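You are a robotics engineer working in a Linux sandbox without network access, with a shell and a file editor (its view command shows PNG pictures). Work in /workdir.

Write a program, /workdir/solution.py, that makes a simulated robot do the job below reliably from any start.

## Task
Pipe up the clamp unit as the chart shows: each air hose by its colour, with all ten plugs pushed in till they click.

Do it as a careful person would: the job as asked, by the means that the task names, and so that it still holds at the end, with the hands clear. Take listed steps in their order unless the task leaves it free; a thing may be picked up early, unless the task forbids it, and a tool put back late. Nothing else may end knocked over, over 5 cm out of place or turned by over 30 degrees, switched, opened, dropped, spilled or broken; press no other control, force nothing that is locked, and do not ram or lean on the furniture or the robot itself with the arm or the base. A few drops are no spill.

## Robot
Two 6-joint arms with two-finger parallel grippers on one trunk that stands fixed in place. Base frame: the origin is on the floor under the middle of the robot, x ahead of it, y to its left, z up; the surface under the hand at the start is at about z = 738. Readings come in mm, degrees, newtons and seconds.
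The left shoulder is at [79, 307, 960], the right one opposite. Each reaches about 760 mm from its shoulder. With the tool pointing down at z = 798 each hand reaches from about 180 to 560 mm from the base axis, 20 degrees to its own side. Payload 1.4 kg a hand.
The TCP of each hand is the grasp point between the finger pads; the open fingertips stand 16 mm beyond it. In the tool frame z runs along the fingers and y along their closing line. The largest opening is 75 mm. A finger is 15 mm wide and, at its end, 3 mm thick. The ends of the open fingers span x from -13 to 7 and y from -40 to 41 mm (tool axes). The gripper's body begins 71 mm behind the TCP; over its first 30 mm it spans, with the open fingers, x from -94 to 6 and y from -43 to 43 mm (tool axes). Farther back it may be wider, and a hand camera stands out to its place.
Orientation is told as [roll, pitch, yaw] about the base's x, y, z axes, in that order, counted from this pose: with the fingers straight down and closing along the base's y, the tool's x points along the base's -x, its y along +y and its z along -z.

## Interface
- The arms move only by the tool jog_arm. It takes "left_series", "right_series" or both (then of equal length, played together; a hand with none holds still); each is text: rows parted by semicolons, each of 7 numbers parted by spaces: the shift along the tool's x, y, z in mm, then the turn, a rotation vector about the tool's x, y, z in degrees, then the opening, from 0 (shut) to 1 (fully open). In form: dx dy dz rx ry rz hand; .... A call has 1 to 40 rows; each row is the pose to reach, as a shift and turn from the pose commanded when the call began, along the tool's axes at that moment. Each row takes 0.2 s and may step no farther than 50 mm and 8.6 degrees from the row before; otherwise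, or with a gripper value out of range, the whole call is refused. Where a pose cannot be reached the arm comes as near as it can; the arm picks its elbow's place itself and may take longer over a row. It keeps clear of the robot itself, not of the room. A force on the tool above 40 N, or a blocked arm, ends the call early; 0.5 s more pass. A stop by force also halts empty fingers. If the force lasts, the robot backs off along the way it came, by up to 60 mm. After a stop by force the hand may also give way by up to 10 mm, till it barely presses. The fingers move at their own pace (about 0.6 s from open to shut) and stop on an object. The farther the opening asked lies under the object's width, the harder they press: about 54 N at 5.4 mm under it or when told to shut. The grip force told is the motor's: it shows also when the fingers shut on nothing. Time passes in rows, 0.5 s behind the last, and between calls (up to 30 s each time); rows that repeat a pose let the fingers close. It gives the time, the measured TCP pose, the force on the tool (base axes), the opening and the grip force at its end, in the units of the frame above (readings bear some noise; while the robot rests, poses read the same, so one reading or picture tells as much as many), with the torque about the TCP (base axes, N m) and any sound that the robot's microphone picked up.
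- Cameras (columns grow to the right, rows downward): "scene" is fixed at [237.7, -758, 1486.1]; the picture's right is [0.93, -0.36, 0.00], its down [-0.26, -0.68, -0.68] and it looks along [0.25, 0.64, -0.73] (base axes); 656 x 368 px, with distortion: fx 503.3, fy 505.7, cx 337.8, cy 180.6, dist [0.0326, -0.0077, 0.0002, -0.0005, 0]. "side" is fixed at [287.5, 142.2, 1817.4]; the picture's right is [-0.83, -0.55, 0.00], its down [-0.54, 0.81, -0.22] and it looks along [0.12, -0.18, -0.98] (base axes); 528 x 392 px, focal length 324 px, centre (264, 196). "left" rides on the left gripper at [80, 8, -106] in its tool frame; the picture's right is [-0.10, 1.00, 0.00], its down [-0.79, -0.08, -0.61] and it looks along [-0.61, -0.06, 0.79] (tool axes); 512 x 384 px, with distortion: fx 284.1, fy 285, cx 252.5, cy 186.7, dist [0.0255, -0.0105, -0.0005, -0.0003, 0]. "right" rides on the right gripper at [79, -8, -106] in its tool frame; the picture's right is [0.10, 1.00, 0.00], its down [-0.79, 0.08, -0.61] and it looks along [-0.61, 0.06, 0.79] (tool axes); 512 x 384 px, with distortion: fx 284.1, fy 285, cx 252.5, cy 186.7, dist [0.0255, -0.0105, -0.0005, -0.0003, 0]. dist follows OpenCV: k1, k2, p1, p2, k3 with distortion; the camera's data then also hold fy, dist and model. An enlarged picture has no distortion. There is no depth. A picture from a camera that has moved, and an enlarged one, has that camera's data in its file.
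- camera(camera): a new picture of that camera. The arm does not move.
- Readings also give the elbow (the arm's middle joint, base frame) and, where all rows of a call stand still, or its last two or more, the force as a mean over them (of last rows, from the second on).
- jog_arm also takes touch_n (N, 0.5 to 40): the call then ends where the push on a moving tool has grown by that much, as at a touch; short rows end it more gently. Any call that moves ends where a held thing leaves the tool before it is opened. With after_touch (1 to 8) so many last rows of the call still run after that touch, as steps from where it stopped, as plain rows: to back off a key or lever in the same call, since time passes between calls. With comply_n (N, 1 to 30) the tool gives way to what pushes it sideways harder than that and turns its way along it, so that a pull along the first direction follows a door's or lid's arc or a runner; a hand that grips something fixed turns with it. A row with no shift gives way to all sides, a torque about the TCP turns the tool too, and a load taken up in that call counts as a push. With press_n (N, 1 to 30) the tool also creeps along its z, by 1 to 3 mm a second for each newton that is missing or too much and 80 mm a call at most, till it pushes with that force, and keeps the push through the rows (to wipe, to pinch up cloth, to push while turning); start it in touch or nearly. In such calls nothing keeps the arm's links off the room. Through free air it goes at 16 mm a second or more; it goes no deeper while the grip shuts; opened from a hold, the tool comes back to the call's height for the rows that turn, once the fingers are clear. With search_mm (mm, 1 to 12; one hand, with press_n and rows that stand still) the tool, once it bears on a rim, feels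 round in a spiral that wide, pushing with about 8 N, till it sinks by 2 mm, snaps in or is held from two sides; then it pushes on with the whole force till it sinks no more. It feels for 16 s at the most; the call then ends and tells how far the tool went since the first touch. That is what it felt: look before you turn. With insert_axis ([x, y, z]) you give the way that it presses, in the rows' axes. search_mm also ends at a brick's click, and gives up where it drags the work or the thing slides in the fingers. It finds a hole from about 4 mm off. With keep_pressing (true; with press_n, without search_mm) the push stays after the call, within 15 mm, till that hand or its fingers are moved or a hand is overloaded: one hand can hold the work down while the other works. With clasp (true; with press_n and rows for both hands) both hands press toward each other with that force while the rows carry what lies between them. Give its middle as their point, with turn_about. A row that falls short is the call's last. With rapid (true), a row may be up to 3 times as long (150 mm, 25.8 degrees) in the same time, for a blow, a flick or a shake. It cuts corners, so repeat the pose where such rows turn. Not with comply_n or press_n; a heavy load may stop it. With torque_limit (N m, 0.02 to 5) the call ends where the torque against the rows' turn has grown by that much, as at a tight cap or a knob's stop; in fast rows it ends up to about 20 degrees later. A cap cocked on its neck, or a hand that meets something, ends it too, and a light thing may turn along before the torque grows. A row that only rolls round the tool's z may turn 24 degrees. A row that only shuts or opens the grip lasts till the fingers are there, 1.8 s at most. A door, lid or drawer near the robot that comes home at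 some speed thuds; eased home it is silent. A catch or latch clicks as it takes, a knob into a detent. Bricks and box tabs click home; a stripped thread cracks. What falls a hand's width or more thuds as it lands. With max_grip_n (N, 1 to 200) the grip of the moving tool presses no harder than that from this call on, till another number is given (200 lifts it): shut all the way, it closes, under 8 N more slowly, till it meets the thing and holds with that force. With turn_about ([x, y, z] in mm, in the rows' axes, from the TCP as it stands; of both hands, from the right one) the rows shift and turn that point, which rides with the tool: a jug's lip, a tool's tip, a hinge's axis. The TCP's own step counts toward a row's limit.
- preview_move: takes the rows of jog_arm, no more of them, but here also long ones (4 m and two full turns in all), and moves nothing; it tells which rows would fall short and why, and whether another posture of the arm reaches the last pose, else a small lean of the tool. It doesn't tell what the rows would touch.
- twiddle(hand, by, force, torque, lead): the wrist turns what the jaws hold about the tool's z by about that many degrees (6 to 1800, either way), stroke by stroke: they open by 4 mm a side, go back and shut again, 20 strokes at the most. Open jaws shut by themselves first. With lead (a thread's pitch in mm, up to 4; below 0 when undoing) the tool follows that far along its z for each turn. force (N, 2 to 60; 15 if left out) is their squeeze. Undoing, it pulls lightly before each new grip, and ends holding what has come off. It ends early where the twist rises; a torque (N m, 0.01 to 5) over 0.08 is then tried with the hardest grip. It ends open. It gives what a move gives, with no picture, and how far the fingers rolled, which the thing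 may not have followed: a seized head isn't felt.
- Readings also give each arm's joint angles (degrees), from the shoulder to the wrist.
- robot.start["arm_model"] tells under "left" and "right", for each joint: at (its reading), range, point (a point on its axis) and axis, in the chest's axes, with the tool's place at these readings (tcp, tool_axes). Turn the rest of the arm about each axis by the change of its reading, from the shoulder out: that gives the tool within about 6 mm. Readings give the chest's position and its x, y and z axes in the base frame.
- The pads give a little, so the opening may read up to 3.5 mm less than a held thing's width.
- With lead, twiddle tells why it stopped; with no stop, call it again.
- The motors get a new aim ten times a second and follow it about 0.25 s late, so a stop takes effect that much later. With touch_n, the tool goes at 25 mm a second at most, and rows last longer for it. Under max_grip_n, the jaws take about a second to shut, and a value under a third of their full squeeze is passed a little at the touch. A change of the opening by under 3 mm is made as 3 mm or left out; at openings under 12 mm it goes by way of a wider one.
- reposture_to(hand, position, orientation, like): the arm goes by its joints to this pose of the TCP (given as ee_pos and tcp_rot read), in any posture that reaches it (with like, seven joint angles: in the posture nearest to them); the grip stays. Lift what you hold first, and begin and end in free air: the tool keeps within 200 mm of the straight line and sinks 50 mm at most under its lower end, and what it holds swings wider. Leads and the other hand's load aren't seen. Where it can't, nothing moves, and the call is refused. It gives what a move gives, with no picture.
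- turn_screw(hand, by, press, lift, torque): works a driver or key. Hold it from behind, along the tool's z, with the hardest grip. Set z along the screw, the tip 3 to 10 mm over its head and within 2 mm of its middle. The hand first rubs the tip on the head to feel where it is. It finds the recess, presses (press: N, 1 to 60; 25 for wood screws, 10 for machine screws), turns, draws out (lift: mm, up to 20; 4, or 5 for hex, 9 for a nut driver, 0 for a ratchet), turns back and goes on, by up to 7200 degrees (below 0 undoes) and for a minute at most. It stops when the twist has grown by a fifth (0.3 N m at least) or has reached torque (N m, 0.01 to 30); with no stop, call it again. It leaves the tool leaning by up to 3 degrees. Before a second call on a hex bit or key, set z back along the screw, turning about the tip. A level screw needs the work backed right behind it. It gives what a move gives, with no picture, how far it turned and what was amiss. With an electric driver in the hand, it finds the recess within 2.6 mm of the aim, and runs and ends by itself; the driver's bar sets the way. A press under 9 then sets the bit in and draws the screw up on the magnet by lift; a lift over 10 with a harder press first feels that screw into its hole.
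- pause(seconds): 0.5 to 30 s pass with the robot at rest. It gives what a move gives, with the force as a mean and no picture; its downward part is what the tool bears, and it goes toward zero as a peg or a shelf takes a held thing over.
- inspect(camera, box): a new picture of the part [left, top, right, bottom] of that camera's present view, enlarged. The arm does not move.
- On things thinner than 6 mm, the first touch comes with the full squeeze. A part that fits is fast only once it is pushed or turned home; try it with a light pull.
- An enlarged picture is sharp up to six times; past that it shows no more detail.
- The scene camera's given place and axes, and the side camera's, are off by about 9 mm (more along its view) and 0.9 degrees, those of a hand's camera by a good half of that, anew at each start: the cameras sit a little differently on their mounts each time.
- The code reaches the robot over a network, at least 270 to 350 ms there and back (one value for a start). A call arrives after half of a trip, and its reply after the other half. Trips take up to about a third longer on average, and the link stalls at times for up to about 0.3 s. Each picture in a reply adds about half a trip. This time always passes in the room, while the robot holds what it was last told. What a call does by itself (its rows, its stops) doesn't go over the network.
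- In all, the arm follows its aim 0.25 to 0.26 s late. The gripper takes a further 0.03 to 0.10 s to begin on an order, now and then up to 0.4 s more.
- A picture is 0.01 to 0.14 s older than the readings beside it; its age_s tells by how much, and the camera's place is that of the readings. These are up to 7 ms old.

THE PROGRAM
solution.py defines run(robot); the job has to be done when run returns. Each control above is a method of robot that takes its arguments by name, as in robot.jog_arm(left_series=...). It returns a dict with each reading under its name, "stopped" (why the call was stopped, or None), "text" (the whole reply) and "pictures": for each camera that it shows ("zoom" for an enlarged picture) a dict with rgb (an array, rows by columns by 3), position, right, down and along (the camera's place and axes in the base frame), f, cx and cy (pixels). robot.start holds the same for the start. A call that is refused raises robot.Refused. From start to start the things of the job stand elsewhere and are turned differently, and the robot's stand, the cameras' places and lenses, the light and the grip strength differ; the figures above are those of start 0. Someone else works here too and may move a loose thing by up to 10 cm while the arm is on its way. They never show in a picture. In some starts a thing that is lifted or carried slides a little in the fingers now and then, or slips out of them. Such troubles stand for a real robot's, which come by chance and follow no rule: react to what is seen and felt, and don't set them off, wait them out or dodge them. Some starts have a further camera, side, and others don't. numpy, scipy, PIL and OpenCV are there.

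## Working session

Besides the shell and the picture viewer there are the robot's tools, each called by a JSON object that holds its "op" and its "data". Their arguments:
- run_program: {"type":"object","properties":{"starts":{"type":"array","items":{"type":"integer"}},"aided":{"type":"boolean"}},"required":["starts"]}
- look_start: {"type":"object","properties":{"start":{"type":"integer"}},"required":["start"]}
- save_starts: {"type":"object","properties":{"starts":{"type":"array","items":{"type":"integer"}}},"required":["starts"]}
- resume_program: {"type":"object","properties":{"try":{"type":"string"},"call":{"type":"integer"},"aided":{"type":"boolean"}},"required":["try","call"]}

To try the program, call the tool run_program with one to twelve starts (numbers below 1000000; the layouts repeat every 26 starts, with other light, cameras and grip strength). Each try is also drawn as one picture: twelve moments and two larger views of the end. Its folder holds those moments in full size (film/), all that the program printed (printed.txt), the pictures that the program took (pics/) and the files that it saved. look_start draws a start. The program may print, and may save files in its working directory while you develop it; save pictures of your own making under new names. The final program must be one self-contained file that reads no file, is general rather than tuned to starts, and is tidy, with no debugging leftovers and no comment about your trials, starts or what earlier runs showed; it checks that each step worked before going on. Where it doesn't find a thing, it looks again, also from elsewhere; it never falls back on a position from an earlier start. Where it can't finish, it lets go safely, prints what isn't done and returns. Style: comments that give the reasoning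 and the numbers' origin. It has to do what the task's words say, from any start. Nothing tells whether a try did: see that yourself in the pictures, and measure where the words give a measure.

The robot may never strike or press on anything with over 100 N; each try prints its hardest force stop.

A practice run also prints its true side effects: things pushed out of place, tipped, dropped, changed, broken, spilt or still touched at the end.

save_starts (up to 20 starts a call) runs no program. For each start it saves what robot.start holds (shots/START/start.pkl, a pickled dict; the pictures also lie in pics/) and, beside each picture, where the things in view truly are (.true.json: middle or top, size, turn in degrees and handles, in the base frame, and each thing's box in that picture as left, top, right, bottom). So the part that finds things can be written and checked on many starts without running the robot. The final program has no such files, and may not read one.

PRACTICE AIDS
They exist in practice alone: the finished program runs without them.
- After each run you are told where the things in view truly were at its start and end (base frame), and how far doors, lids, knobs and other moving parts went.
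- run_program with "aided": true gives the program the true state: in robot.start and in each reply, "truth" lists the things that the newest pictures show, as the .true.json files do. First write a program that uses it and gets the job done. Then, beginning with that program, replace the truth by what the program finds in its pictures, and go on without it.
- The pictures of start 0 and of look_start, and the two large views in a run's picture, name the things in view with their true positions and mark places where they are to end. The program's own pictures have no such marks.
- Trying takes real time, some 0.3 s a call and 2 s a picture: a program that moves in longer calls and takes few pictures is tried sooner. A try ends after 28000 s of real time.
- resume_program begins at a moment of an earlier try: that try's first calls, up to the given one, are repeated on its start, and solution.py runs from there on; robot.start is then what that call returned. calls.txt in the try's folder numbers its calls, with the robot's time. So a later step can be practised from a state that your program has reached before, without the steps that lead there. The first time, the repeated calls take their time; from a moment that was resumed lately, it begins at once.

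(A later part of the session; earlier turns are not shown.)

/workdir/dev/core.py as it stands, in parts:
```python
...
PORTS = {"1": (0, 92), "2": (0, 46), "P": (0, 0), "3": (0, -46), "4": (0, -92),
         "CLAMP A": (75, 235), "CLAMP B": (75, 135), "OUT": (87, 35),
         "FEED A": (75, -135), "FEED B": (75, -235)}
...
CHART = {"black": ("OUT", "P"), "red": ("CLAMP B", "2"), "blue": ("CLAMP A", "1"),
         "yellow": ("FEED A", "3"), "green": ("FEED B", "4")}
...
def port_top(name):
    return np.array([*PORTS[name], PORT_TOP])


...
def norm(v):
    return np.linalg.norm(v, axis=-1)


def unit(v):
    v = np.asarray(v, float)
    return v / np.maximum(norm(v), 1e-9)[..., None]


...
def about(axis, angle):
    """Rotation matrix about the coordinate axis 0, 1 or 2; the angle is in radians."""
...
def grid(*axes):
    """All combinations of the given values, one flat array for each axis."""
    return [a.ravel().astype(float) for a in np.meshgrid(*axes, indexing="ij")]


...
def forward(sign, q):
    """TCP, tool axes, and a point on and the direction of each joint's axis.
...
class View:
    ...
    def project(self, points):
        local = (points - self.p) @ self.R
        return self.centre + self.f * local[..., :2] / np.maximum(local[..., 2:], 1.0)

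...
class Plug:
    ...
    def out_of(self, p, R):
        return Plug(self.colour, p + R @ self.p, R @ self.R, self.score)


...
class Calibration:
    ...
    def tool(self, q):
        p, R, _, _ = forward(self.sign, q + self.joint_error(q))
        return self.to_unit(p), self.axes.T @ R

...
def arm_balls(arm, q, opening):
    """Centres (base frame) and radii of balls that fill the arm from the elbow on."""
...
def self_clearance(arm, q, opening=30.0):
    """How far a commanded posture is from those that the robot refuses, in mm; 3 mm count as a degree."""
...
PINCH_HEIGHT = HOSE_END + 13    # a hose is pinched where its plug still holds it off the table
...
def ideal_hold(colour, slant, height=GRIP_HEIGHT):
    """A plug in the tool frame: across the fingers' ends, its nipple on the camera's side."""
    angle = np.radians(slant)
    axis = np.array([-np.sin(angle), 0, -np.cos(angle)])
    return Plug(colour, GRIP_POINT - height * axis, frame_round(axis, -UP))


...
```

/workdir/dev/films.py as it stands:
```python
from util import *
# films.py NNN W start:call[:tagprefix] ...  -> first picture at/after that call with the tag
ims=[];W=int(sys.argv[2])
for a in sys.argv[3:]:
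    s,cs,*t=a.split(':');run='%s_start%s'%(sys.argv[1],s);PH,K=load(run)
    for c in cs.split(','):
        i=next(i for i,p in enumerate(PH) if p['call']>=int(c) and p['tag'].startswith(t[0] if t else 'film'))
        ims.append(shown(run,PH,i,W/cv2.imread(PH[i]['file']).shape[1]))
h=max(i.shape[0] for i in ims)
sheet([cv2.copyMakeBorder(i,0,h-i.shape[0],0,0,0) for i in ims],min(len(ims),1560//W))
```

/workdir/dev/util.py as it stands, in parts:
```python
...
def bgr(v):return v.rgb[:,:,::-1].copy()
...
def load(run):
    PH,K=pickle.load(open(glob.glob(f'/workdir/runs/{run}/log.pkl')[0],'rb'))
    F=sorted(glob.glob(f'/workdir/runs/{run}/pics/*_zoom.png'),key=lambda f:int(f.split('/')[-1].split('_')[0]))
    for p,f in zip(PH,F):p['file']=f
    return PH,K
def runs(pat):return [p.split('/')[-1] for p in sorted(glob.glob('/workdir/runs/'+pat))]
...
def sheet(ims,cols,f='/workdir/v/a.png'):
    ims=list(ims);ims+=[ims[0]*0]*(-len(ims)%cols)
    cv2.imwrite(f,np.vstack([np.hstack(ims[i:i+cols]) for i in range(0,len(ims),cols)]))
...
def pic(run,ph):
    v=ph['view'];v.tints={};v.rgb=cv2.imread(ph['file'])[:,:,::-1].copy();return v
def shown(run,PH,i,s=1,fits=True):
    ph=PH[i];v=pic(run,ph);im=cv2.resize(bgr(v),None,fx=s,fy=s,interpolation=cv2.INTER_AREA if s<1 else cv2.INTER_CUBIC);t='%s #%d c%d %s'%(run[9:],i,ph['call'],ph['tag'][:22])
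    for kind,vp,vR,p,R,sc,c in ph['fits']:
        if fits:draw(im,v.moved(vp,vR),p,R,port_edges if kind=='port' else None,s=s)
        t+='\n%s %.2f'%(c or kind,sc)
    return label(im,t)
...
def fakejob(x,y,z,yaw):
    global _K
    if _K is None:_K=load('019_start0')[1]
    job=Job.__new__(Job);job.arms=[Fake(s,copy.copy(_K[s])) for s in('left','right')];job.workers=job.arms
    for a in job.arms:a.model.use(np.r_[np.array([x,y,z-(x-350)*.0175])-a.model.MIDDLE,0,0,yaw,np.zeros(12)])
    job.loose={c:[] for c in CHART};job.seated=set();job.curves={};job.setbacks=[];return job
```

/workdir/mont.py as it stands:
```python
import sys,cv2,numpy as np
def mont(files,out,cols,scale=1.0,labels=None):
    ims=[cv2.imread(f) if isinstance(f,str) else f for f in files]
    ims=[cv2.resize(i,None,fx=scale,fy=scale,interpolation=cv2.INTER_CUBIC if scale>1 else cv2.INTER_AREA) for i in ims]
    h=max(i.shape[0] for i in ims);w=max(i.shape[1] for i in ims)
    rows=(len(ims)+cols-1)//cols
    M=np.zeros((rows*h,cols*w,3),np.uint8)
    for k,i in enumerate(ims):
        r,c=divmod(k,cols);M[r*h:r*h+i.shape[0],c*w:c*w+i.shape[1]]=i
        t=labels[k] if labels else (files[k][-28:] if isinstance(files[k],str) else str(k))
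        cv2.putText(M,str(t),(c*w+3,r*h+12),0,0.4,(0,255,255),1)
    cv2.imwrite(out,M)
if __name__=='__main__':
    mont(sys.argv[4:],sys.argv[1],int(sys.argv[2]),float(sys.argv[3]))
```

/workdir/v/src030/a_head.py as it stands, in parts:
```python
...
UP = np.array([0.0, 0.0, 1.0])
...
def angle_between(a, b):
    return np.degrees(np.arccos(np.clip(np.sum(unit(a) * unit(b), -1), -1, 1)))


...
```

View /workdir/v/a.png

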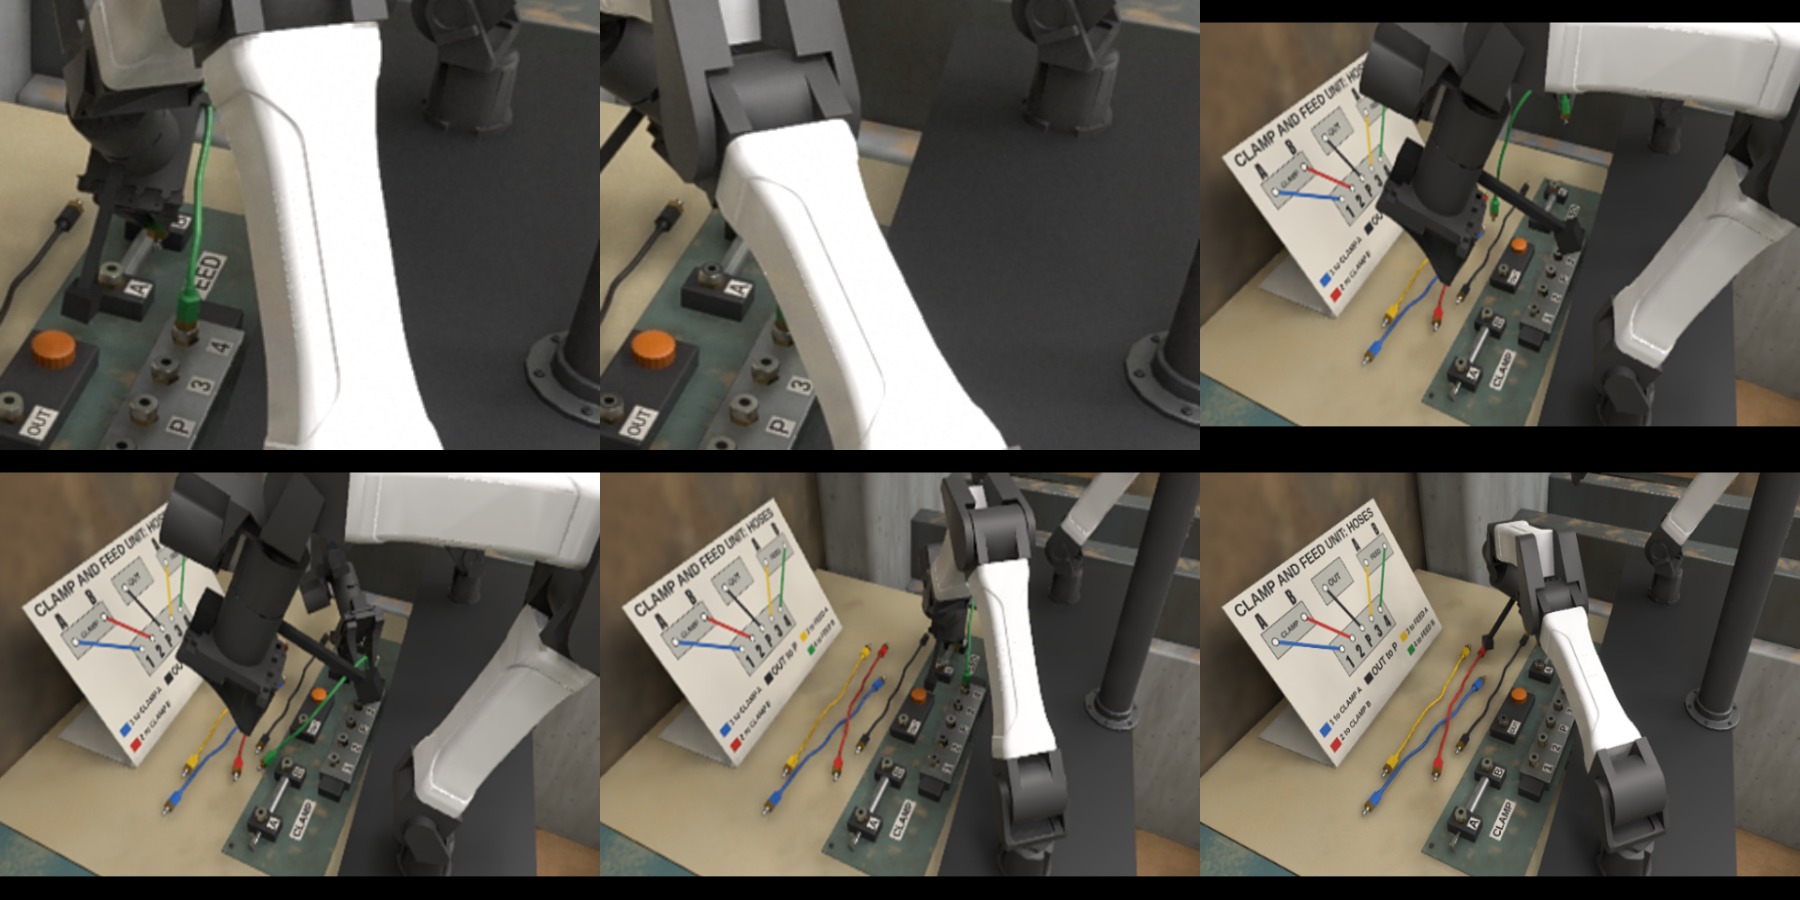

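```bash
cd /workdir/dev; cat t_land.py; python3 t_land.py '031_*'; grep -v "  move\|   creep\|   press\|   hold\|   port" ../runs/031_start24/trace.txt | cut -c1-210 | head -60
```

```text
from util import *
for run in runs(sys.argv[1]):
    PH,K=load(run);seen=set();o=[]
    for j in K['jobs']:
        for c,(b,f) in CHART.items():
            if f in j['seated'] and b not in j['seated'] and c not in seen and j['loose'][c]:
                seen.add(c);p=j['loose'][c][0];d=p.p-port_top(f);want=np.interp(PORTS[b][1],(-235,-135,135,235),(-50,-40,40,50));az=np.degrees(np.arctan2(d[1],d[0]))
                o.append('%s r%.0f d%+.0f h%+.0f t%.0f z%.0f'%(c[:3],norm(d[:2]),az-want,np.degrees(np.arctan2(-p.axis[1],-p.axis[0]))-az,angle_between(p.axis,UP),p.p[2]))
    print(run[9:],' | '.join(o))
17 bla r179 d-21 h-30 t13 z28
2 gre r251 d+111 h-10 t62 z15
24 yel r225 d-20 h+27 t52 z18
 74   109  survey black ['p[131.3  13.3  12.2] tilt 82 az -141 s0.74', 'p[430.   45.9  13.8] tilt 111 az -39 s0.65']
 74   109  survey red ['p[215.4  89.3  10.2] tilt 92 az 79 s0.76', 'p[ 153.8 -228.     8.3] tilt 90 az -100 s0.75']
 74   109  survey blue ['p[223.4  36.8  11.2] tilt 85 az -61 s0.83', 'p[ 79.2 323.2   9.3] tilt 88 az 116 s0.61']
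 74   109  survey yellow ['p[256.  231.6   9.2] tilt 90 az 90 s0.89', 'p[254.8 -91.3   8.3] tilt 90 az -90 s0.84']
 74   109  survey green ['p[ 282.6 -239.     8.3] tilt 90 az -91 s0.89', 'p[290.1  81.7   8.5] tilt 90 az 89 s0.73']
 75   109  choose cost 45/24 op 20 [-3.  -4.  12.5] [ 16.  79.  33.  45.  96. -74.] [256. 232.   8.] p[151.8 410.   11.8] tilt 90 az 90 s0.00 {'black': ['yellow', 'green'], 'red': ['black', 'blue'], 'blue': ['b
 75   109 ## shifting the yellow hose with the left arm
 78   149    look #49 p[256.8 230.7   8.4] tilt 90 az 90 s0.86 in tool [-39.8  -0.5 -35.2]
 81   153    look #51 p[256.8 232.5   7.7] tilt 90 az 90 s0.83 in tool [-20.8   7.3 -36. ]
 83   157    look #52 p[256.5 228.8   8.1] tilt 90 az 90 s0.87 in tool [ -6.7   7.5 -27.2]
 85   160    look #53 p[257.  229.    8.7] tilt 90 az 90 s0.84 in tool [ -1.    3.5 -30.5]
133   194  survey yellow ['p[146.7 412.3   9.7] tilt 90 az 85 s0.84', 'p[192.9 102.6   9.3] tilt 90 az -62 s0.72']
134   194  choose cost 5/5 op 32 [-3.  -0.  11.5] [  4.  68.  63.  49. 122. -91.] [147. 412.   8.]  {'red': ['blue'], 'blue': ['black']}
134   194 ## taking the yellow hose to port 3 with the left arm
137   237    look #96 p[148.4 410.6   8.3] tilt 89 az 84 s0.86 in tool [-35.3  -3.2 -10.8]
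140   241    look #98 p[147.  413.8   8. ] tilt 89 az 85 s0.81 in tool [-19.2   5.4  -9.5]
142   245    look #99 p[146.4 413.9   8.4] tilt 89 az 85 s0.85 in tool [-2.7  0.8 -1.2]
144   248    look #100 p[147.4 410.5   8.6] tilt 89 az 84 s0.86 in tool [-0.5 -1.1  4.1]
146   252    look #101 p[147.5 410.8   8.8] tilt 89 az 84 s0.84 in tool [-0.4 -0.  -0.3]
167   305   !call 167 jog_arm {'heard': 'snap'}
200   321  survey yellow ['p[ 111.1 -242.    17.6] tilt 52 az -33 s0.92']
201   321  choose cost 56/56 op 38 [-3.7  4.  12.8] [ 25.  84.  29.  53.  61. 103.] [138. -44.   8.]  {'red': ['blue'], 'blue': ['black']}
201   321 ## taking the black hose to port P with the left arm
204   352    look #138 p[137.9 -43.8   8.9] tilt 87 az -118 s0.94 in tool [-36.2  -3.3  -8. ]
207   355    look #140 p[137.1 -44.9   8.3] tilt 88 az -118 s0.94 in tool [-18.7  -8.   -7.9]
209   359    look #141 p[136.6 -44.7   8.7] tilt 88 az -118 s0.93 in tool [-7.1 -8.2 -2.4]
211   363    look #142 p[137.1 -44.7   9. ] tilt 88 az -118 s0.93 in tool [-1.9 -4.3 -1.1]
233   413   !call 233 jog_arm {'heard': 'snap'}
275   429 ## not done: black into OUT, red into CLAMP B, red into 2, blue into CLAMP A, blue into 1, yellow into FEED A, green into FEED B, green into 4
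275   429 ## TIME UP
```

```bash
cd /workdir/dev; grep -v "  move\|   creep\|   press\|   hold\|   port" ../runs/031_start17/trace.txt | cut -c1-210 | tail -42; python3 films.py 031 390 24:66,75,85,134,145,155,175,201,215,225,235,260
```

```text
 67   105  survey black ['p[ 157.  -227.5    8.8] tilt 90 az -91 s0.88', 'p[160.3  94.    8.6] tilt 90 az 89 s0.77']
 67   105  survey red ['p[ 220.7 -188.4    9.6] tilt 90 az -88 s0.81', 'p[175.8 129.5   9.6] tilt 87 az 102 s0.72']
 67   105  survey blue ['p[ 181.1 -136.5    8.7] tilt 90 az -91 s0.80', 'p[186.3 183.7   9.6] tilt 90 az 89 s0.74']
 67   105  survey yellow ['p[247.9 -48.7   8.9] tilt 90 az -82 s0.88', 'p[202.3 269.7   8.6] tilt 90 az 98 s0.79']
 67   105  survey green ['p[ 293.8 -189.4    9. ] tilt 90 az -92 s0.86', 'p[305.7 131.2   9.3] tilt 90 az 88 s0.80']
 68   105  choose cost 62/5 op 20 [-3.  -0.  11.5] [  6.  75.  34.  61.  93. -72.] [ 157. -227.    8.] p[ 140.  -310.    13.7] tilt 90 az -90 s0.00 {'blue': ['red']}
 68   105 ## shifting the black hose with the right arm
 71   135    look #41 p[ 157.2 -225.3    8.5] tilt 91 az -90 s0.96 in tool [-39.3  -3.4 -32.8]
 74   139    look #43 p[ 157.2 -226.9    8.4] tilt 90 az -91 s0.96 in tool [-17.8  -5.8 -34.6]
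 76   142    look #44 p[ 157.  -224.4    8.6] tilt 90 az -90 s0.97 in tool [ -2.1  -0.9 -28.9]
 78   146    look #45 p[ 156.8 -224.2    8.7] tilt 90 az -90 s0.98 in tool [ -0.7   0.2 -32. ]
 99   175  survey black ['p[141.8  12.4   8.4] tilt 90 az 88 s0.81', 'p[ 141.1 -307.     8.5] tilt 90 az -89 s0.70']
100   175  choose cost 31/31 op 32 [-3.4  4.  12.3] [  3.  75.  43.  59. 120. -75.] [ 141. -307.    8.]  {'blue': ['red']}
100   175 ## taking the black hose to port P with the right arm
103   193    look #61 p[ 142.1 -306.5    9. ] tilt 90 az -89 s0.94 in tool [-37.2   0.1 -10.8]
106   197    look #63 p[ 142.  -309.2    8.5] tilt 90 az -89 s0.92 in tool [-20.4  -5.5  -8.2]
108   200    look #64 p[ 141.8 -309.4    8.7] tilt 91 az -89 s0.88 in tool [-0.7 -2.5 -0.8]
131   253   !call 131 jog_arm {'heard': 'snap'}
149   268  survey black ['p[176.1 -33.5  28.4] tilt 13 az -41 s0.86']
150   268  choose cost 12/12 op 32 [-3.   0.  11.5] [  6.  70.  52.  23.  44. -56.] [176. -34.  28.]  {'blue': ['red']}
150   268 ## taking the black hose to port OUT with the right arm
153   282    look #87 p[174.5 -33.6  31.1] tilt 13 az -39 s0.95 in tool [-21.3   1.8 -27.4]
156   285    look #89 p[174.  -33.3  30.7] tilt 13 az -40 s0.94 in tool [-10.2  -4.3 -17.6]
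158   289    look #90 p[173.9 -33.6  30.3] tilt 13 az -41 s0.94 in tool [ 0.4 -2.  -7.3]
160   292    look #91 p[174.8 -34.1  31.3] tilt 13 az -41 s0.89 in tool [-0.7  1.   0.6]
183   332   !call 183 jog_arm {'heard': 'snap'}
198   348  survey black []
199   348  choose cost 91/35 op 20 [-3.  4. 13.] [ 10.  74.  44.  34.  98. -73.] [ 221. -188.    8.] p[ 140.  -310.    13.7] tilt 90 az -90 s0.00 {'blue': ['red']}
199   348 ## shifting the red hose with the right arm
202   363    look #112 p[ 221.  -184.7    8.6] tilt 90 az -88 s0.91 in tool [-39.2   2.2 -29.4]
205   366    look #114 p[ 221.3 -187.1    8.4] tilt 90 az -88 s0.89 in tool [-20.   -8.3 -34.9]
207   370    look #115 p[ 220.9 -184.2    8.2] tilt 90 az -88 s0.84 in tool [ -4.   -4.2 -28.2]
209   373    look #116 p[ 222.2 -185.1    8.7] tilt 90 az -85 s0.86 in tool [ -1.9  -4.2 -34.2]
243   422  survey red ['p[ 140.3 -311.4    8.3] tilt 90 az -90 s0.93', 'p[143.3   8.9   9. ] tilt 90 az 87 s0.77']
244   422  choose cost 32/32 op 32 [-3.5  4.  12.4] [  2.  75.  44.  58. 120. -74.] [ 140. -311.    8.]  {}
244   422 ## taking the red hose to port 2 with the right arm
246   432    look #143 p[ 141.6 -309.1    8.5] tilt 90 az -90 s0.93 in tool [-41.3  -2.3  -8.8]
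249   435    look #145 p[ 141.7 -312.3    8.5] tilt 90 az -90 s0.91 in tool [-17.5  -3.7  -8.6]
251   439    look #146 p[ 141.  -312.3    8.6] tilt 90 az -90 s0.88 in tool [-5.3 -7.1 -0.8]
253   442    look #147 p[ 144.6 -311.7    9. ] tilt 90 az -88 s0.87 in tool [-1.6 -0.2 -0.2]
255   446    look #148 p[ 143.  -311.5    7. ] tilt 90 az -88 s0.89 in tool [-2.8 -4.1 -0.8]
268   486 ## TIME UPTraceback (most recent call last):
  File "/workdir/dev/films.py", line 7, in <module>
    i=next(i for i,p in enumerate(PH) if p['call']>=int(c) and p['tag'].startswith(t[0] if t else 'film'))
StopIteration
```

View /workdir/v/a.png

```text
The path /workdir/v/a.png does not exist. Please provide a valid path.
```

```bash
cd /workdir/dev; python3 films.py 031 520 24:66,79,85,134,145,155,175,205,222
```

```text
Traceback (most recent call last):
  File "/workdir/dev/films.py", line 7, in <module>
    i=next(i for i,p in enumerate(PH) if p['call']>=int(c) and p['tag'].startswith(t[0] if t else 'film'))
StopIteration
```

View /workdir/v/a.png

```text
The path /workdir/v/a.png does not exist. Please provide a valid path.
```

```bash
cd /workdir/dev; cat > films.py <<'E'
from util import *
# films.py NNN W start:calls[:tagprefix] ...  calls = a,b,c (first picture at/after each) or a-b (all between)
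ims=[];W=int(sys.argv[2])
for a in sys.argv[3:]:
    s,cs,*t=a.split(':');run='%s_start%s'%(sys.argv[1],s);PH,K=load(run)
    I=[i for i,p in enumerate(PH) if p['tag'].startswith(t[0] if t else 'film') and 'file' in p]
    if '-' in cs:lo,hi=map(int,cs.split('-'));J=[i for i in I if lo<=PH[i]['call']<=hi]
    else:J=[next((i for i in I if PH[i]['call']>=int(c)),I[-1]) for c in cs.split(',')]
    ims+=[shown(run,PH,i,W/cv2.imread(PH[i]['file']).shape[1]) for i in J]
h=max(i.shape[0] for i in ims)
sheet([cv2.copyMakeBorder(i,0,h-i.shape[0],0,0,0) for i in ims],min(len(ims),1560//W))
E
python3 films.py 031 390 24:60-300
```

```text
(no output)
```

View /workdir/v/a.png

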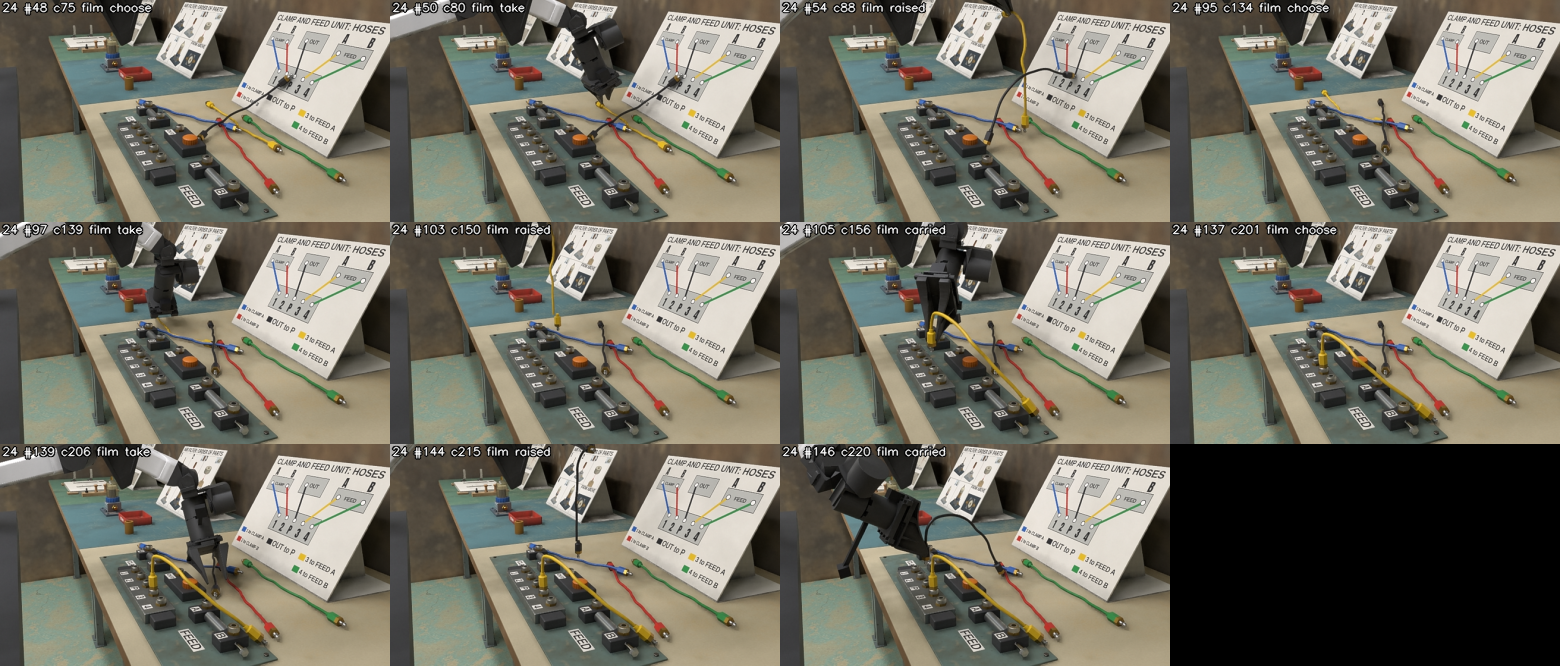

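```bash
cd /workdir/dev; cat > t.py <<'E'
from util import *
az=lambda v:np.degrees(np.arctan2(v[1],v[0]))
for run in runs('031_*'):
  PH,K=load(run)
  for c in K['calls']:
    if 'carry' in c['tag']:
        h=ideal_hold('green',58)
        p,R=K[c['side']].tool(c['q']);w=h.out_of(p,R);print(run[9:],c['n'],c['side'][0],len(c['cmd']),c['q'].round(),w.p.round(),'lean %.0f toward %.0f'%(angle_between(w.axis,UP),az(w.axis)),'hand %.0f'%az(-R[:,2]))
E
python3 t.py; sed -n 1,94p ../src/a_head.py
```

```text
17 115 r 43 [ 35.  45.  49.  67. 133.  67.] [ 45.  -6. 219.] lean 11 toward -34 hand 153
17 116 r 12 [ 39.  44.  64.  67. 141.  67.] [ -1. -29. 168.] lean 17 toward 34 hand 142
17 117 r 12 [ 44.  56.  62.  68. 152.  99.] [ -3.   1. 101.] lean 4 toward 139 hand 140
17 166 r 13 [ 12.  67.  43.  50.  30. -65.] [ 91.  34. 101.] lean 4 toward -96 hand -81
17 261 r 36 [ 39.  47.  44.  47. 140.  19.] [ 76.  41. 272.] lean 22 toward 93 hand 167
17 262 r 36 [ 44.  69.  33.  70. 149.  75.] [ 35.  56. 116.] lean 7 toward 72 hand 148
17 263 r 9 [ 48.  66.  45.  76. 152.  98.] [-6. 47. 94.] lean 4 toward 132 hand 144
2 123 r 50 [ 22. -10. 123.  57.  11. -89.] [  2. -72. 292.] lean 24 toward -97 hand -67
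2 124 r 13 [ 21.   0. 139.  30.  11. -88.] [  3. -72. 189.] lean 23 toward -96 hand -67
2 125 r 14 [  25.   24.  122.   58.   30. -113.] [ -1. -93.  98.] lean 3 toward -37 hand -48
2 181 l 44 [ 60.  40. 101.  -4.  66. -20.] [  59. -194.   52.] lean 13 toward -72 hand 89
2 195 l 17 [ 61.  39. 103.  -6.  70. -17.] [  60. -193.   51.] lean 13 toward -70 hand 94
2 209 l 29 [ 54.  69.  41.  64.  42. -78.] [  73. -204.   62.] lean 11 toward -105 hand 43
24 153 l 50 [ 34.  45.  61.  55.  46. -40.] [ 13. -53. 175.] lean 20 toward -43 hand 77
24 154 l 16 [ 31.  69.  34.  80.  19. -53.] [ -7. -74. 158.] lean 34 toward -3 hand 60
24 155 l 17 [ 30.  63.  51.  76.  31. -97.] [ -1. -46.  97.] lean 1 toward 24 hand 56
24 217 l 28 [ 41.  40.  42.  77. 106.  45.] [ 34.   7. 279.] lean 30 toward 11 hand 179
24 218 l 11 [ 41.  36.  70.  53. 107.  44.] [ 38.   6. 183.] lean 30 toward 10 hand 180
24 219 l 16 [ 57.  30. 120. -12. 139.  40.] [ -4.  -2. 101.] lean 4 toward -174 hand -177
"""Pipe up the clamp unit: five air hoses, ten push-in plugs.

Each arm first calibrates its joints and its hand camera against the labels and
port holes of the unit. All further work is done in the unit's own frame. A plug
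is taken from the side, so that the hand camera sees its nipple in profile; it is
measured in the fingers, set into its port by eye and pushed until it snaps in.

Lengths are in mm, angles in degrees and forces in N, unless a comment says otherwise.
"""
import contextlib
import copy
import functools
import itertools

import cv2
import numpy as np
from scipy.linalg import block_diag
from scipy.optimize import least_squares
from scipy.spatial.transform import Rotation

# ---------------------------------------------------------------------------
# The unit. Its frame has the origin on the table under port P, x away from the
# robot, y to the left and z up. The sizes were measured by photogrammetry.
# ---------------------------------------------------------------------------
PORTS = {"1": (0, 92), "2": (0, 46), "P": (0, 0), "3": (0, -46), "4": (0, -92),
         "CLAMP A": (75, 235), "CLAMP B": (75, 135), "OUT": (87, 35),
         "FEED A": (75, -135), "FEED B": (75, -235)}
PORT_TOP, BLOCK_TOP, PLATE_TOP = 38.3, 25.1, 4.1
KNOB = (82, -36, 35.6)

# What the chart says, the port of the back row first.
CHART = {"black": ("OUT", "P"), "red": ("CLAMP B", "2"), "blue": ("CLAMP A", "1"),
         "yellow": ("FEED A", "3"), "green": ("FEED B", "4")}

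# White labels: centre, then half the size along x and y.
LABELS = ([((-27, y, BLOCK_TOP), (8.5, 8)) for y in (92, 46, 0, -46, -92)]
          + [((52.5, y, BLOCK_TOP), (8.5, 8)) for y in (235, 135, -135, -235)]
          + [((64.5, 35, BLOCK_TOP), (8.5, 15))]
          + [((17, y, PLATE_TOP), (10, 35)) for y in (195, -195)])
HOLE_RADIUS = 4.3

UP = np.array([0.0, 0.0, 1.0])


def port_top(name):
    return np.array([*PORTS[name], PORT_TOP])


# ---------------------------------------------------------------------------
# Small geometry. Everything takes stacks of vectors or matrices as well.
# ---------------------------------------------------------------------------
def norm(v):
    return np.linalg.norm(v, axis=-1)


def unit(v):
    v = np.asarray(v, float)
    return v / np.maximum(norm(v), 1e-9)[..., None]


def apply(R, v):
    return np.einsum("...ij,...j->...i", R, v)


def turn(vector):
    """Rotation matrix of a rotation vector in degrees."""
    vector = np.asarray(vector, float)
    flat = Rotation.from_rotvec(vector.reshape(-1, 3), degrees=True).as_matrix()
    return flat.reshape(vector.shape + (3,))


def turn_vector(R):
    return Rotation.from_matrix(R).as_rotvec(degrees=True)


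def about(axis, angle):
    """Rotation matrix about the coordinate axis 0, 1 or 2; the angle is in radians."""
    c, s = np.cos(angle), np.sin(angle)
    i, j = (axis + 1) % 3, (axis + 2) % 3
    R = np.zeros(np.shape(angle) + (3, 3))
    R[..., axis, axis] = 1
    R[..., i, i], R[..., i, j], R[..., j, i], R[..., j, j] = c, -s, s, c
    return R


def angle_between(a, b):
    return np.degrees(np.arccos(np.clip(np.sum(unit(a) * unit(b), -1), -1, 1)))


def grid(*axes):
    """All combinations of the given values, one flat array for each axis."""
    return [a.ravel().astype(float) for a in np.meshgrid(*axes, indexing="ij")]
```

```bash
cd /workdir/dev; cat > t.py <<'E'
from util import *
az=lambda v:np.degrees(np.arctan2(v[1],v[0]))
rows=[]
for run in runs('02[4-9]_*')+runs('03*'):
  try:PH,K=load(run)
  except Exception as e:continue
  if 'calls' not in K:continue
  C=K['calls']
  for c,nx in zip(C,C[1:]):
    if 'carry' in c['tag'] and 'carry' not in nx['tag']:
        j=[j for j in K['jobs'] if j.get('n',1e9)<=c['n']]
        if not j:continue
        j=j[-1];h=ideal_hold('green',58)
        p,R=K[c['side']].tool(c['q']);w=h.out_of(p,R);p2,R2=K[c['side']].tool(c['cmd'][-1]);w2=h.out_of(p2,R2)
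        port=min(PORTS,key=lambda n:norm(port_top(n)[:2]-w2.p[:2]));far=[x for v in CHART.values() if port in v for x in v if x!=port][0]
        if far in j['seated']:rows.append((angle_between(-R2[:,2]*[1,1,0],port_top(far)-port_top(port)),norm(w.p-(port_top(port)+[0,0,60])),run[:3]+'_'+run[9:],port,c['side'][0]))
rows.sort()
print(len(rows))
for r in rows[:26]+[r for r in rows[26:] if r[1]>12]:print('%.0f err %.0f'%r[:2],*r[2:],end=' | ')
print()
for port in PORTS:print(port,[int(r[0]) for r in rows if r[3]==port][::3])
E
python3 t.py; grep -n "HOSE_LENGTH\|HOSE_END\|^TIP" ../src/d_plug.py | head
```

```text
45
21 err 87 030_119 FEED B l | 22 err 16 030_7 CLAMP A r | 22 err 65 031_2 FEED B l | 23 err 113 030_119 FEED B l | 26 err 63 031_2 FEED B l | 40 err 50 030_119 FEED B l | 49 err 12 030_119 FEED B l | 54 err 4 030_12 FEED A l | 63 err 124 030_119 FEED B l | 65 err 18 030_7 CLAMP A r | 66 err 24 030_119 FEED B l | 66 err 49 030_119 FEED B l | 69 err 45 030_119 FEED B l | 70 err 47 031_2 FEED B l | 79 err 5 031_17 OUT r | 86 err 4 028_3 OUT l | 88 err 94 030_7 CLAMP A r | 90 err 8 030_119 FEED A l | 99 err 8 030_17 OUT l | 114 err 3 028_3 CLAMP B l | 118 err 1 030_102 FEED B r | 123 err 6 030_0 OUT l | 130 err 2 030_17 CLAMP B l | 133 err 3 030_0 FEED A r | 134 err 3 030_0 FEED B r | 137 err 3 030_3 FEED B r | 
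1 []
2 []
P []
3 []
4 []
CLAMP A [21, 137, 156]
CLAMP B [113, 148]
OUT [79, 123]
FEED A [54, 137, 150]
FEED B [21, 26, 62, 69, 134, 154]
5:TIP, COLLAR, BODY, SHOULDER_OF_PLUG, NECK, HOSE_END = -25.0, -12.0, -5.0, 14.0, 16.0, 22.0
6:CORNER_RADIUS, FLAT_RADIUS, NIPPLE_RADIUS, HOSE_RADIUS, HOSE_LENGTH = 9.0, 7.8, 3.75, 3.0, 280.0
```

```bash
cd /workdir/dev; cat > t_hang.py <<'E'
from util import *
from scipy.optimize import minimize
def hang(tilt,lam,share=0.3,n=28):
    ds=280/n
    def pts(a):
        st=np.r_[np.full(n,ds),22,25];A=np.r_[a,a[-1]]
        return np.cumsum(np.r_[[22*np.array([np.sin(tilt),np.cos(tilt)])],st[:,None]*np.c_[np.sin(A),np.cos(A)]],0)
    def E(a):
        P=pts(a);return lam**2/2*(np.diff(np.r_[tilt,a])**2/np.r_[ds/2,np.full(n-1,ds),ds/2]).sum()+(1-share)*P[-2,1]+share*P[:n,1].mean()
    return pts(minimize(E,np.linspace(tilt+.2,np.pi,n+1)).x)
if __name__=='__main__':
  ims=[]
  for run,i in(('031_start17',46),('031_start24',103),('031_start24',144),('031_start17',-1)):
    PH,K=load(run)
    if i<0:i=[k for k,p in enumerate(PH) if p['tag']=='film raised'][-1]
    v=pic(run,PH[i]);im=bgr(v);c=[c for c in K['calls'] if c['n']<PH[i]['call']][-1]
    h=ideal_hold('red',90,PINCH_HEIGHT) if 'relay' in c['tag'] else ideal_hold('red',58)
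    w=h.out_of(*K[c['side']].tool(c['q']));t=np.radians(angle_between(w.axis,UP));print(w.p,np.degrees(t))
    for lam,col in((40,(255,0,255)),(60,(255,255,0)),(80,(255,255,255))):
        P=hang(t,lam)
        for u in v.project(w.p+np.outer(P[:,0],unit(w.axis*[1,1,0]))+np.outer(P[:,1],UP))[::2]:cv2.circle(im,tuple(np.round(u).astype(int).tolist()),1,col,-1)
    ims.append(cv2.resize(im[:260,180:440],(390,390)))
  sheet(ims,4)
  for lam in(40,50,60):print(lam,[(t,hang(np.radians(t),lam)[-1].round().tolist()) for t in(0,20,40,60,90,120)])
E
python3 t_hang.py
```

```text
[ 119.8 -152.2  290.9] 85.81979768354402
[130.4 318.7 318.2] 100.14958264380797
[129.5  21.  307.1] 87.70687617585239
[ 104.6 -237.3  302.7] 84.24356239570507
40 [(0, [85.0, -222.0]), (20, [91.0, -238.0]), (40, [93.0, -256.0]), (60, [92.0, -275.0]), (90, [81.0, -303.0]), (120, [61.0, -327.0])]
50 [(0, [108.0, -201.0]), (20, [113.0, -220.0]), (40, [115.0, -242.0]), (60, [111.0, -264.0]), (90, [97.0, -297.0]), (120, [72.0, -324.0])]
60 [(0, [133.0, -178.0]), (20, [137.0, -202.0]), (40, [137.0, -227.0]), (60, [131.0, -253.0]), (90, [113.0, -291.0]), (120, [83.0, -321.0])]
```

View /workdir/v/a.png

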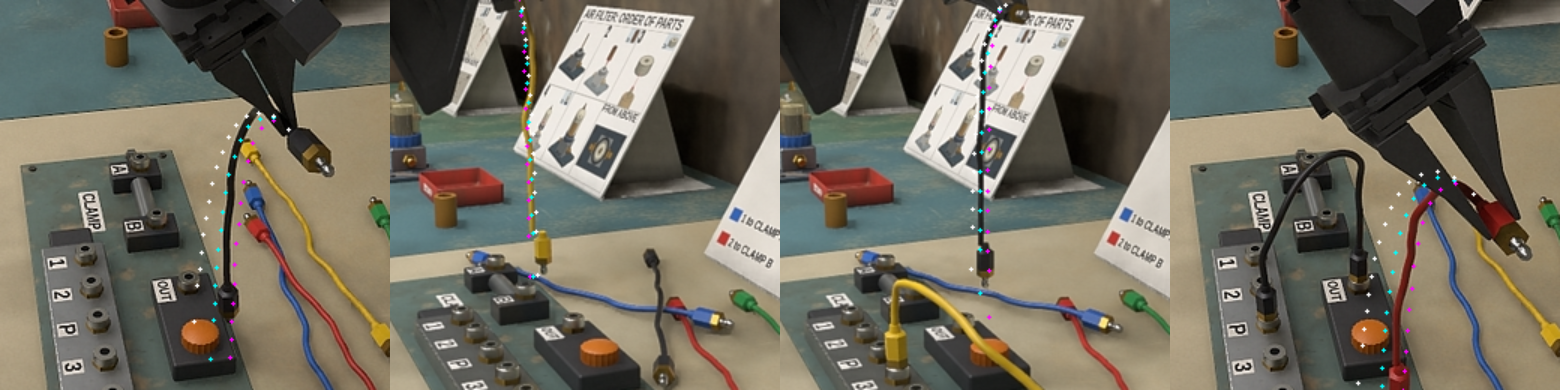

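```bash
cd /workdir/dev; sed -n 1,30p ../src/b_kin.py; ls ../shots | tr '\n' ' '; cat > t.py <<'E'
from util import *
B=pickle.load(open('boards.pkl','rb'));print(type(B),list(B.items())[:1] if isinstance(B,dict) else B[:1])
cams=[]
for f in sorted(glob.glob('/workdir/shots/*/start.pkl')):
    s=pickle.load(open(f,'rb'));cams.append((f.split('/')[-2],{k:np.round(v['position']).astype(int).tolist() for k,v in s['pictures'].items() if k in('scene','side')}))
pickle.dump(cams,open('cams.pkl','wb'))
print([c[1]['scene'] for c in cams]);print([c[1]['side'] for c in cams if 'side' in c[1]])
E
python3 t.py
```

```text
# ---------------------------------------------------------------------------
# Kinematics in the base frame. The lengths and ranges are those of arm_model.
# ---------------------------------------------------------------------------
BASE_AXIS = np.array([60.0, -300.0, 960.2])        # right arm; the left one is its mirror image
SHOULDER, UPPER_ARM, FOREARM, WRIST = 20.0, 264.0, np.array([-60.0, 0, 245.0]), 74.2
HAND = np.array([44.0, 0, 166.1])
JOINT_LOW = np.array([-148, -88, 2, -88, 2, -118.0])
JOINT_HIGH = np.array([173, 118, 175, 88, 178, 118.0])
TOOL_DOWN = np.diag([-1.0, 1.0, -1.0])              # the tool's axes at roll = pitch = yaw = 0


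def forward(sign, q):
    """TCP, tool axes, and a point on and the direction of each joint's axis.

    sign is 1 for the right arm and -1 for the left one."""
    a = np.moveaxis(np.radians(q), -1, 0)
    R1 = about(2, sign * a[0])
    R2, R3, R4 = (R1 @ about(1, angle) for angle in np.cumsum(a[1:4], 0))
    R5 = R4 @ about(0, sign * (a[4] - np.pi / 2))
    R6 = R5 @ about(2, sign * a[5])
    base = np.broadcast_to(BASE_AXIS * [1, sign, 1], R1.shape[:-1])
    shoulder = base + SHOULDER * R1[..., 0]
    elbow = shoulder + UPPER_ARM * R2[..., 2]
    wrist = elbow + R3 @ FOREARM
    knuckle = wrist + WRIST * R4[..., 2]
    points = np.stack([base, shoulder, elbow, wrist, knuckle, knuckle], -2)
    axes = np.stack([sign * R1[..., 2], R1[..., 1], R1[..., 1], R1[..., 1],
                     sign * R5[..., 0], sign * R6[..., 2]], -2)
    return knuckle + R6 @ HAND, R6, points, axes

0 1 10 100 101 102 103 104 105 106 107 108 109 11 110 111 112 113 114 115 116 117 118 119 12 13 14 15 16 17 18 19 2 20 21 22 23 24 25 3 4 5 6 7 8 9 <class 'dict'> [(0, (array([ 406.4, -139.6,  738.2,   -2.6]), {'black': [array([151.8, 129.6,   7.8]), array([ 160. , -202.3,    7.8])], 'red': [array([215.8,   0.4,   7.8]), array([ 213. , -332.1,    7.8])], 'blue': [array([164.5, 224.3,   7.8]), array([ 190.7, -106.8,    7.8])], 'yellow': [array([233.1, 213.4,   7.8]), array([ 257.3, -117.8,    7.8])], 'green': [array([273.9, 197.3,   7.8]), array([ 305. , -133.6,    7.8])]}))]
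[[238, -758, 1486], [305, -644, 1357], [-276, -798, 1210], [272, 592, 1557], [469, 481, 1492], [484, 467, 1110], [412, 923, 1217], [161, -917, 1278], [517, 261, 1464], [-14, -716, 1100], [144, -835, 1083], [277, 897, 1126], [325, -773, 1388], [-184, -724, 1058], [149, -792, 1064], [627, 241, 1482], [273, 532, 1314], [172, -763, 1168], [310, 593, 1082], [403, 949, 1108], [223, 515, 1674], [252, -1069, 1230], [114, 731, 1164], [510, -337, 1436], [309, 942, 1204], [283, 528, 1134], [348, 736, 1455], [82, 657, 1358], [622, -862, 1240], [344, -693, 1372], [501, -707, 1432], [40, 738, 1151], [75, 692, 1407], [372, 755, 1210], [579, -758, 1564], [313, 666, 1482], [500, 441, 1526], [187, -728, 1073], [-61, -714, 1268], [74, -798, 1147], [251, -925, 1177], [84, -702, 1343], [823, 731, 1418], [228, -749, 1369], [-164, -791, 1148], [254, -820, 1089]]
[[288, 142, 1817], [158, 145, 1782], [155, -22, 1850], [184, -195, 1798], [458, -856, 1365], [299, -180, 1755], [100, -426, 1688], [202, 68, 1858], [-301, -634, 1222], [62, 283, 1770], [301, 360, 1747], [306, 98, 1874], [339, 11, 1831], [259, 161, 1806], [86, 340, 2082], [241, -342, 1738], [11, -62, 1669], [236, 194, 1763], [106, -387, 1725], [407, -340, 1819], [135, -132, 1785], [187, -46, 1855], [635, -599, 1581], [175, 340, 1749], [551, 125, 1900], [607, -994, 1398], [370, 8, 1837], [254, -163, 1792], [128, -151, 1824], [512, 649, 1307], [160, -103, 1813], [181, -270, 1786], [79, 175, 1731], [162, -81, 2150], [203, -336, 1812], [232, -334, 1776], [403, -936, 1386], [322, 173, 1723], [440, -45, 1867], [188, 552, 1618], [313, -164, 1871], [236, 231, 1763], [306, 62, 1883], [206, 554, 1369], [137, 133, 1776], [336, 260, 1776]]
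```

```bash
cd /workdir/dev; cat > t_park.py <<'E'
from util import *
cams=pickle.load(open('cams.pkl','rb'));B=pickle.load(open('boards.pkl','rb'))
job=fakejob(350,0,738,0)
C=np.array([[a,*f,90,0] for f in((-25,112,65),(-50,122,80),(-65,130,85),(-78,140,85)) for a in(-80,-45,-12,25)],float)
print([int('side' in c) for _,c in cams].count(0))
H=[]
for s,c in cams:
    b=B[int(s)][0];x,y=grid(range(-30,331,40),range(-300,301,50));P=np.c_[x,y,0*x]@about(2,np.radians(b[3])).T+b[:3]
    h=np.zeros((2,2,len(C)))
    for k,arm in enumerate(job.arms):
        cen,r=arm_balls(arm,C,0.);pts=forward(arm.sign,C)[2]
        cen=np.concatenate([cen,np.linspace(pts[:,1],pts[:,2],5,axis=1)],1);r=np.r_[r,[50]*5]
        for m,n in enumerate(('scene','side')):
            e=np.array(c[n]);u=unit(P-e)
            d=norm(np.cross((cen-e)[:,:,None],u))
            h[k,m]=(d<r[:,None]+5).any(1).mean(1)
    H.append(h)
H=np.array(H)
for i,q in enumerate(C):print(q,forward(1,q)[0].round(),self_clearance(job.arms[1],q).round(),'scene mean %.3f max %.2f | side mean %.3f max %.2f'%(H[:,:,0,i].sum(1).mean(),H[:,:,0,i].max(),H[:,:,1,i].sum(1).mean(),H[:,:,1,i].max()))
print('best',H.sum(2).min(-1).sum(1).round(2).tolist())
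E
python3 t_park.py
```

```text
0
[-80. -25. 112.  65.  90.   0.] [  99. -521. 1039.] 56.0 scene mean 0.048 max 0.88 | side mean 0.003 max 0.06
[-45. -25. 112.  65.  90.   0.] [ 218. -458. 1039.] 61.0 scene mean 0.061 max 0.69 | side mean 0.020 max 0.50
[-12. -25. 112.  65.  90.   0.] [ 279. -347. 1039.] 61.0 scene mean 0.062 max 0.82 | side mean 0.050 max 0.76
[ 25. -25. 112.  65.  90.   0.] [ 263. -205. 1039.] 61.0 scene mean 0.021 max 0.32 | side mean 0.073 max 0.35
[-80. -50. 122.  80.  90.   0.] [  78. -405. 1030.] -21.0 scene mean 0.016 max 0.32 | side mean 0.002 max 0.05
[-45. -50. 122.  80.  90.   0.] [ 135. -375. 1030.] 2.0 scene mean 0.027 max 0.36 | side mean 0.004 max 0.06
[-12. -50. 122.  80.  90.   0.] [ 164. -322. 1030.] 24.0 scene mean 0.022 max 0.29 | side mean 0.008 max 0.11
[ 25. -50. 122.  80.  90.   0.] [ 156. -255. 1030.] 24.0 scene mean 0.011 max 0.14 | side mean 0.013 max 0.22
[-80. -65. 130.  85.  90.   0.] [  70. -359. 1000.] -32.0 scene mean 0.011 max 0.16 | side mean 0.002 max 0.04
[-45. -65. 130.  85.  90.   0.] [ 102. -342. 1000.] -24.0 scene mean 0.017 max 0.25 | side mean 0.002 max 0.05
[-12. -65. 130.  85.  90.   0.] [ 118. -312. 1000.] -7.0 scene mean 0.016 max 0.20 | side mean 0.003 max 0.08
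[ 25. -65. 130.  85.  90.   0.] [ 114. -275. 1000.] -7.0 scene mean 0.010 max 0.12 | side mean 0.004 max 0.13
[-80. -78. 140.  85.  90.   0.] [  68. -343.  958.] -35.0 scene mean 0.010 max 0.15 | side mean 0.002 max 0.04
[-45. -78. 140.  85.  90.   0.] [  91. -331.  958.] -37.0 scene mean 0.014 max 0.18 | side mean 0.002 max 0.05
[-12. -78. 140.  85.  90.   0.] [ 103. -309.  958.] -31.0 scene mean 0.014 max 0.18 | side mean 0.002 max 0.06
[ 25. -78. 140.  85.  90.   0.] [ 100. -281.  958.] -31.0 scene mean 0.010 max 0.12 | side mean 0.002 max 0.08
best [0.0, 0.0, 0.11, 0.0, 0.0, 0.0, 0.0, 0.0, 0.0, 0.12, 0.0, 0.0, 0.0, 0.0, 0.0, 0.0, 0.02, 0.0, 0.0, 0.0, 0.0, 0.0, 0.0, 0.0, 0.0, 0.0, 0.0, 0.0, 0.0, 0.0, 0.0, 0.0, 0.0, 0.0, 0.0, 0.0, 0.0, 0.0, 0.02, 0.0, 0.0, 0.0, 0.0, 0.0, 0.05, 0.0]
```

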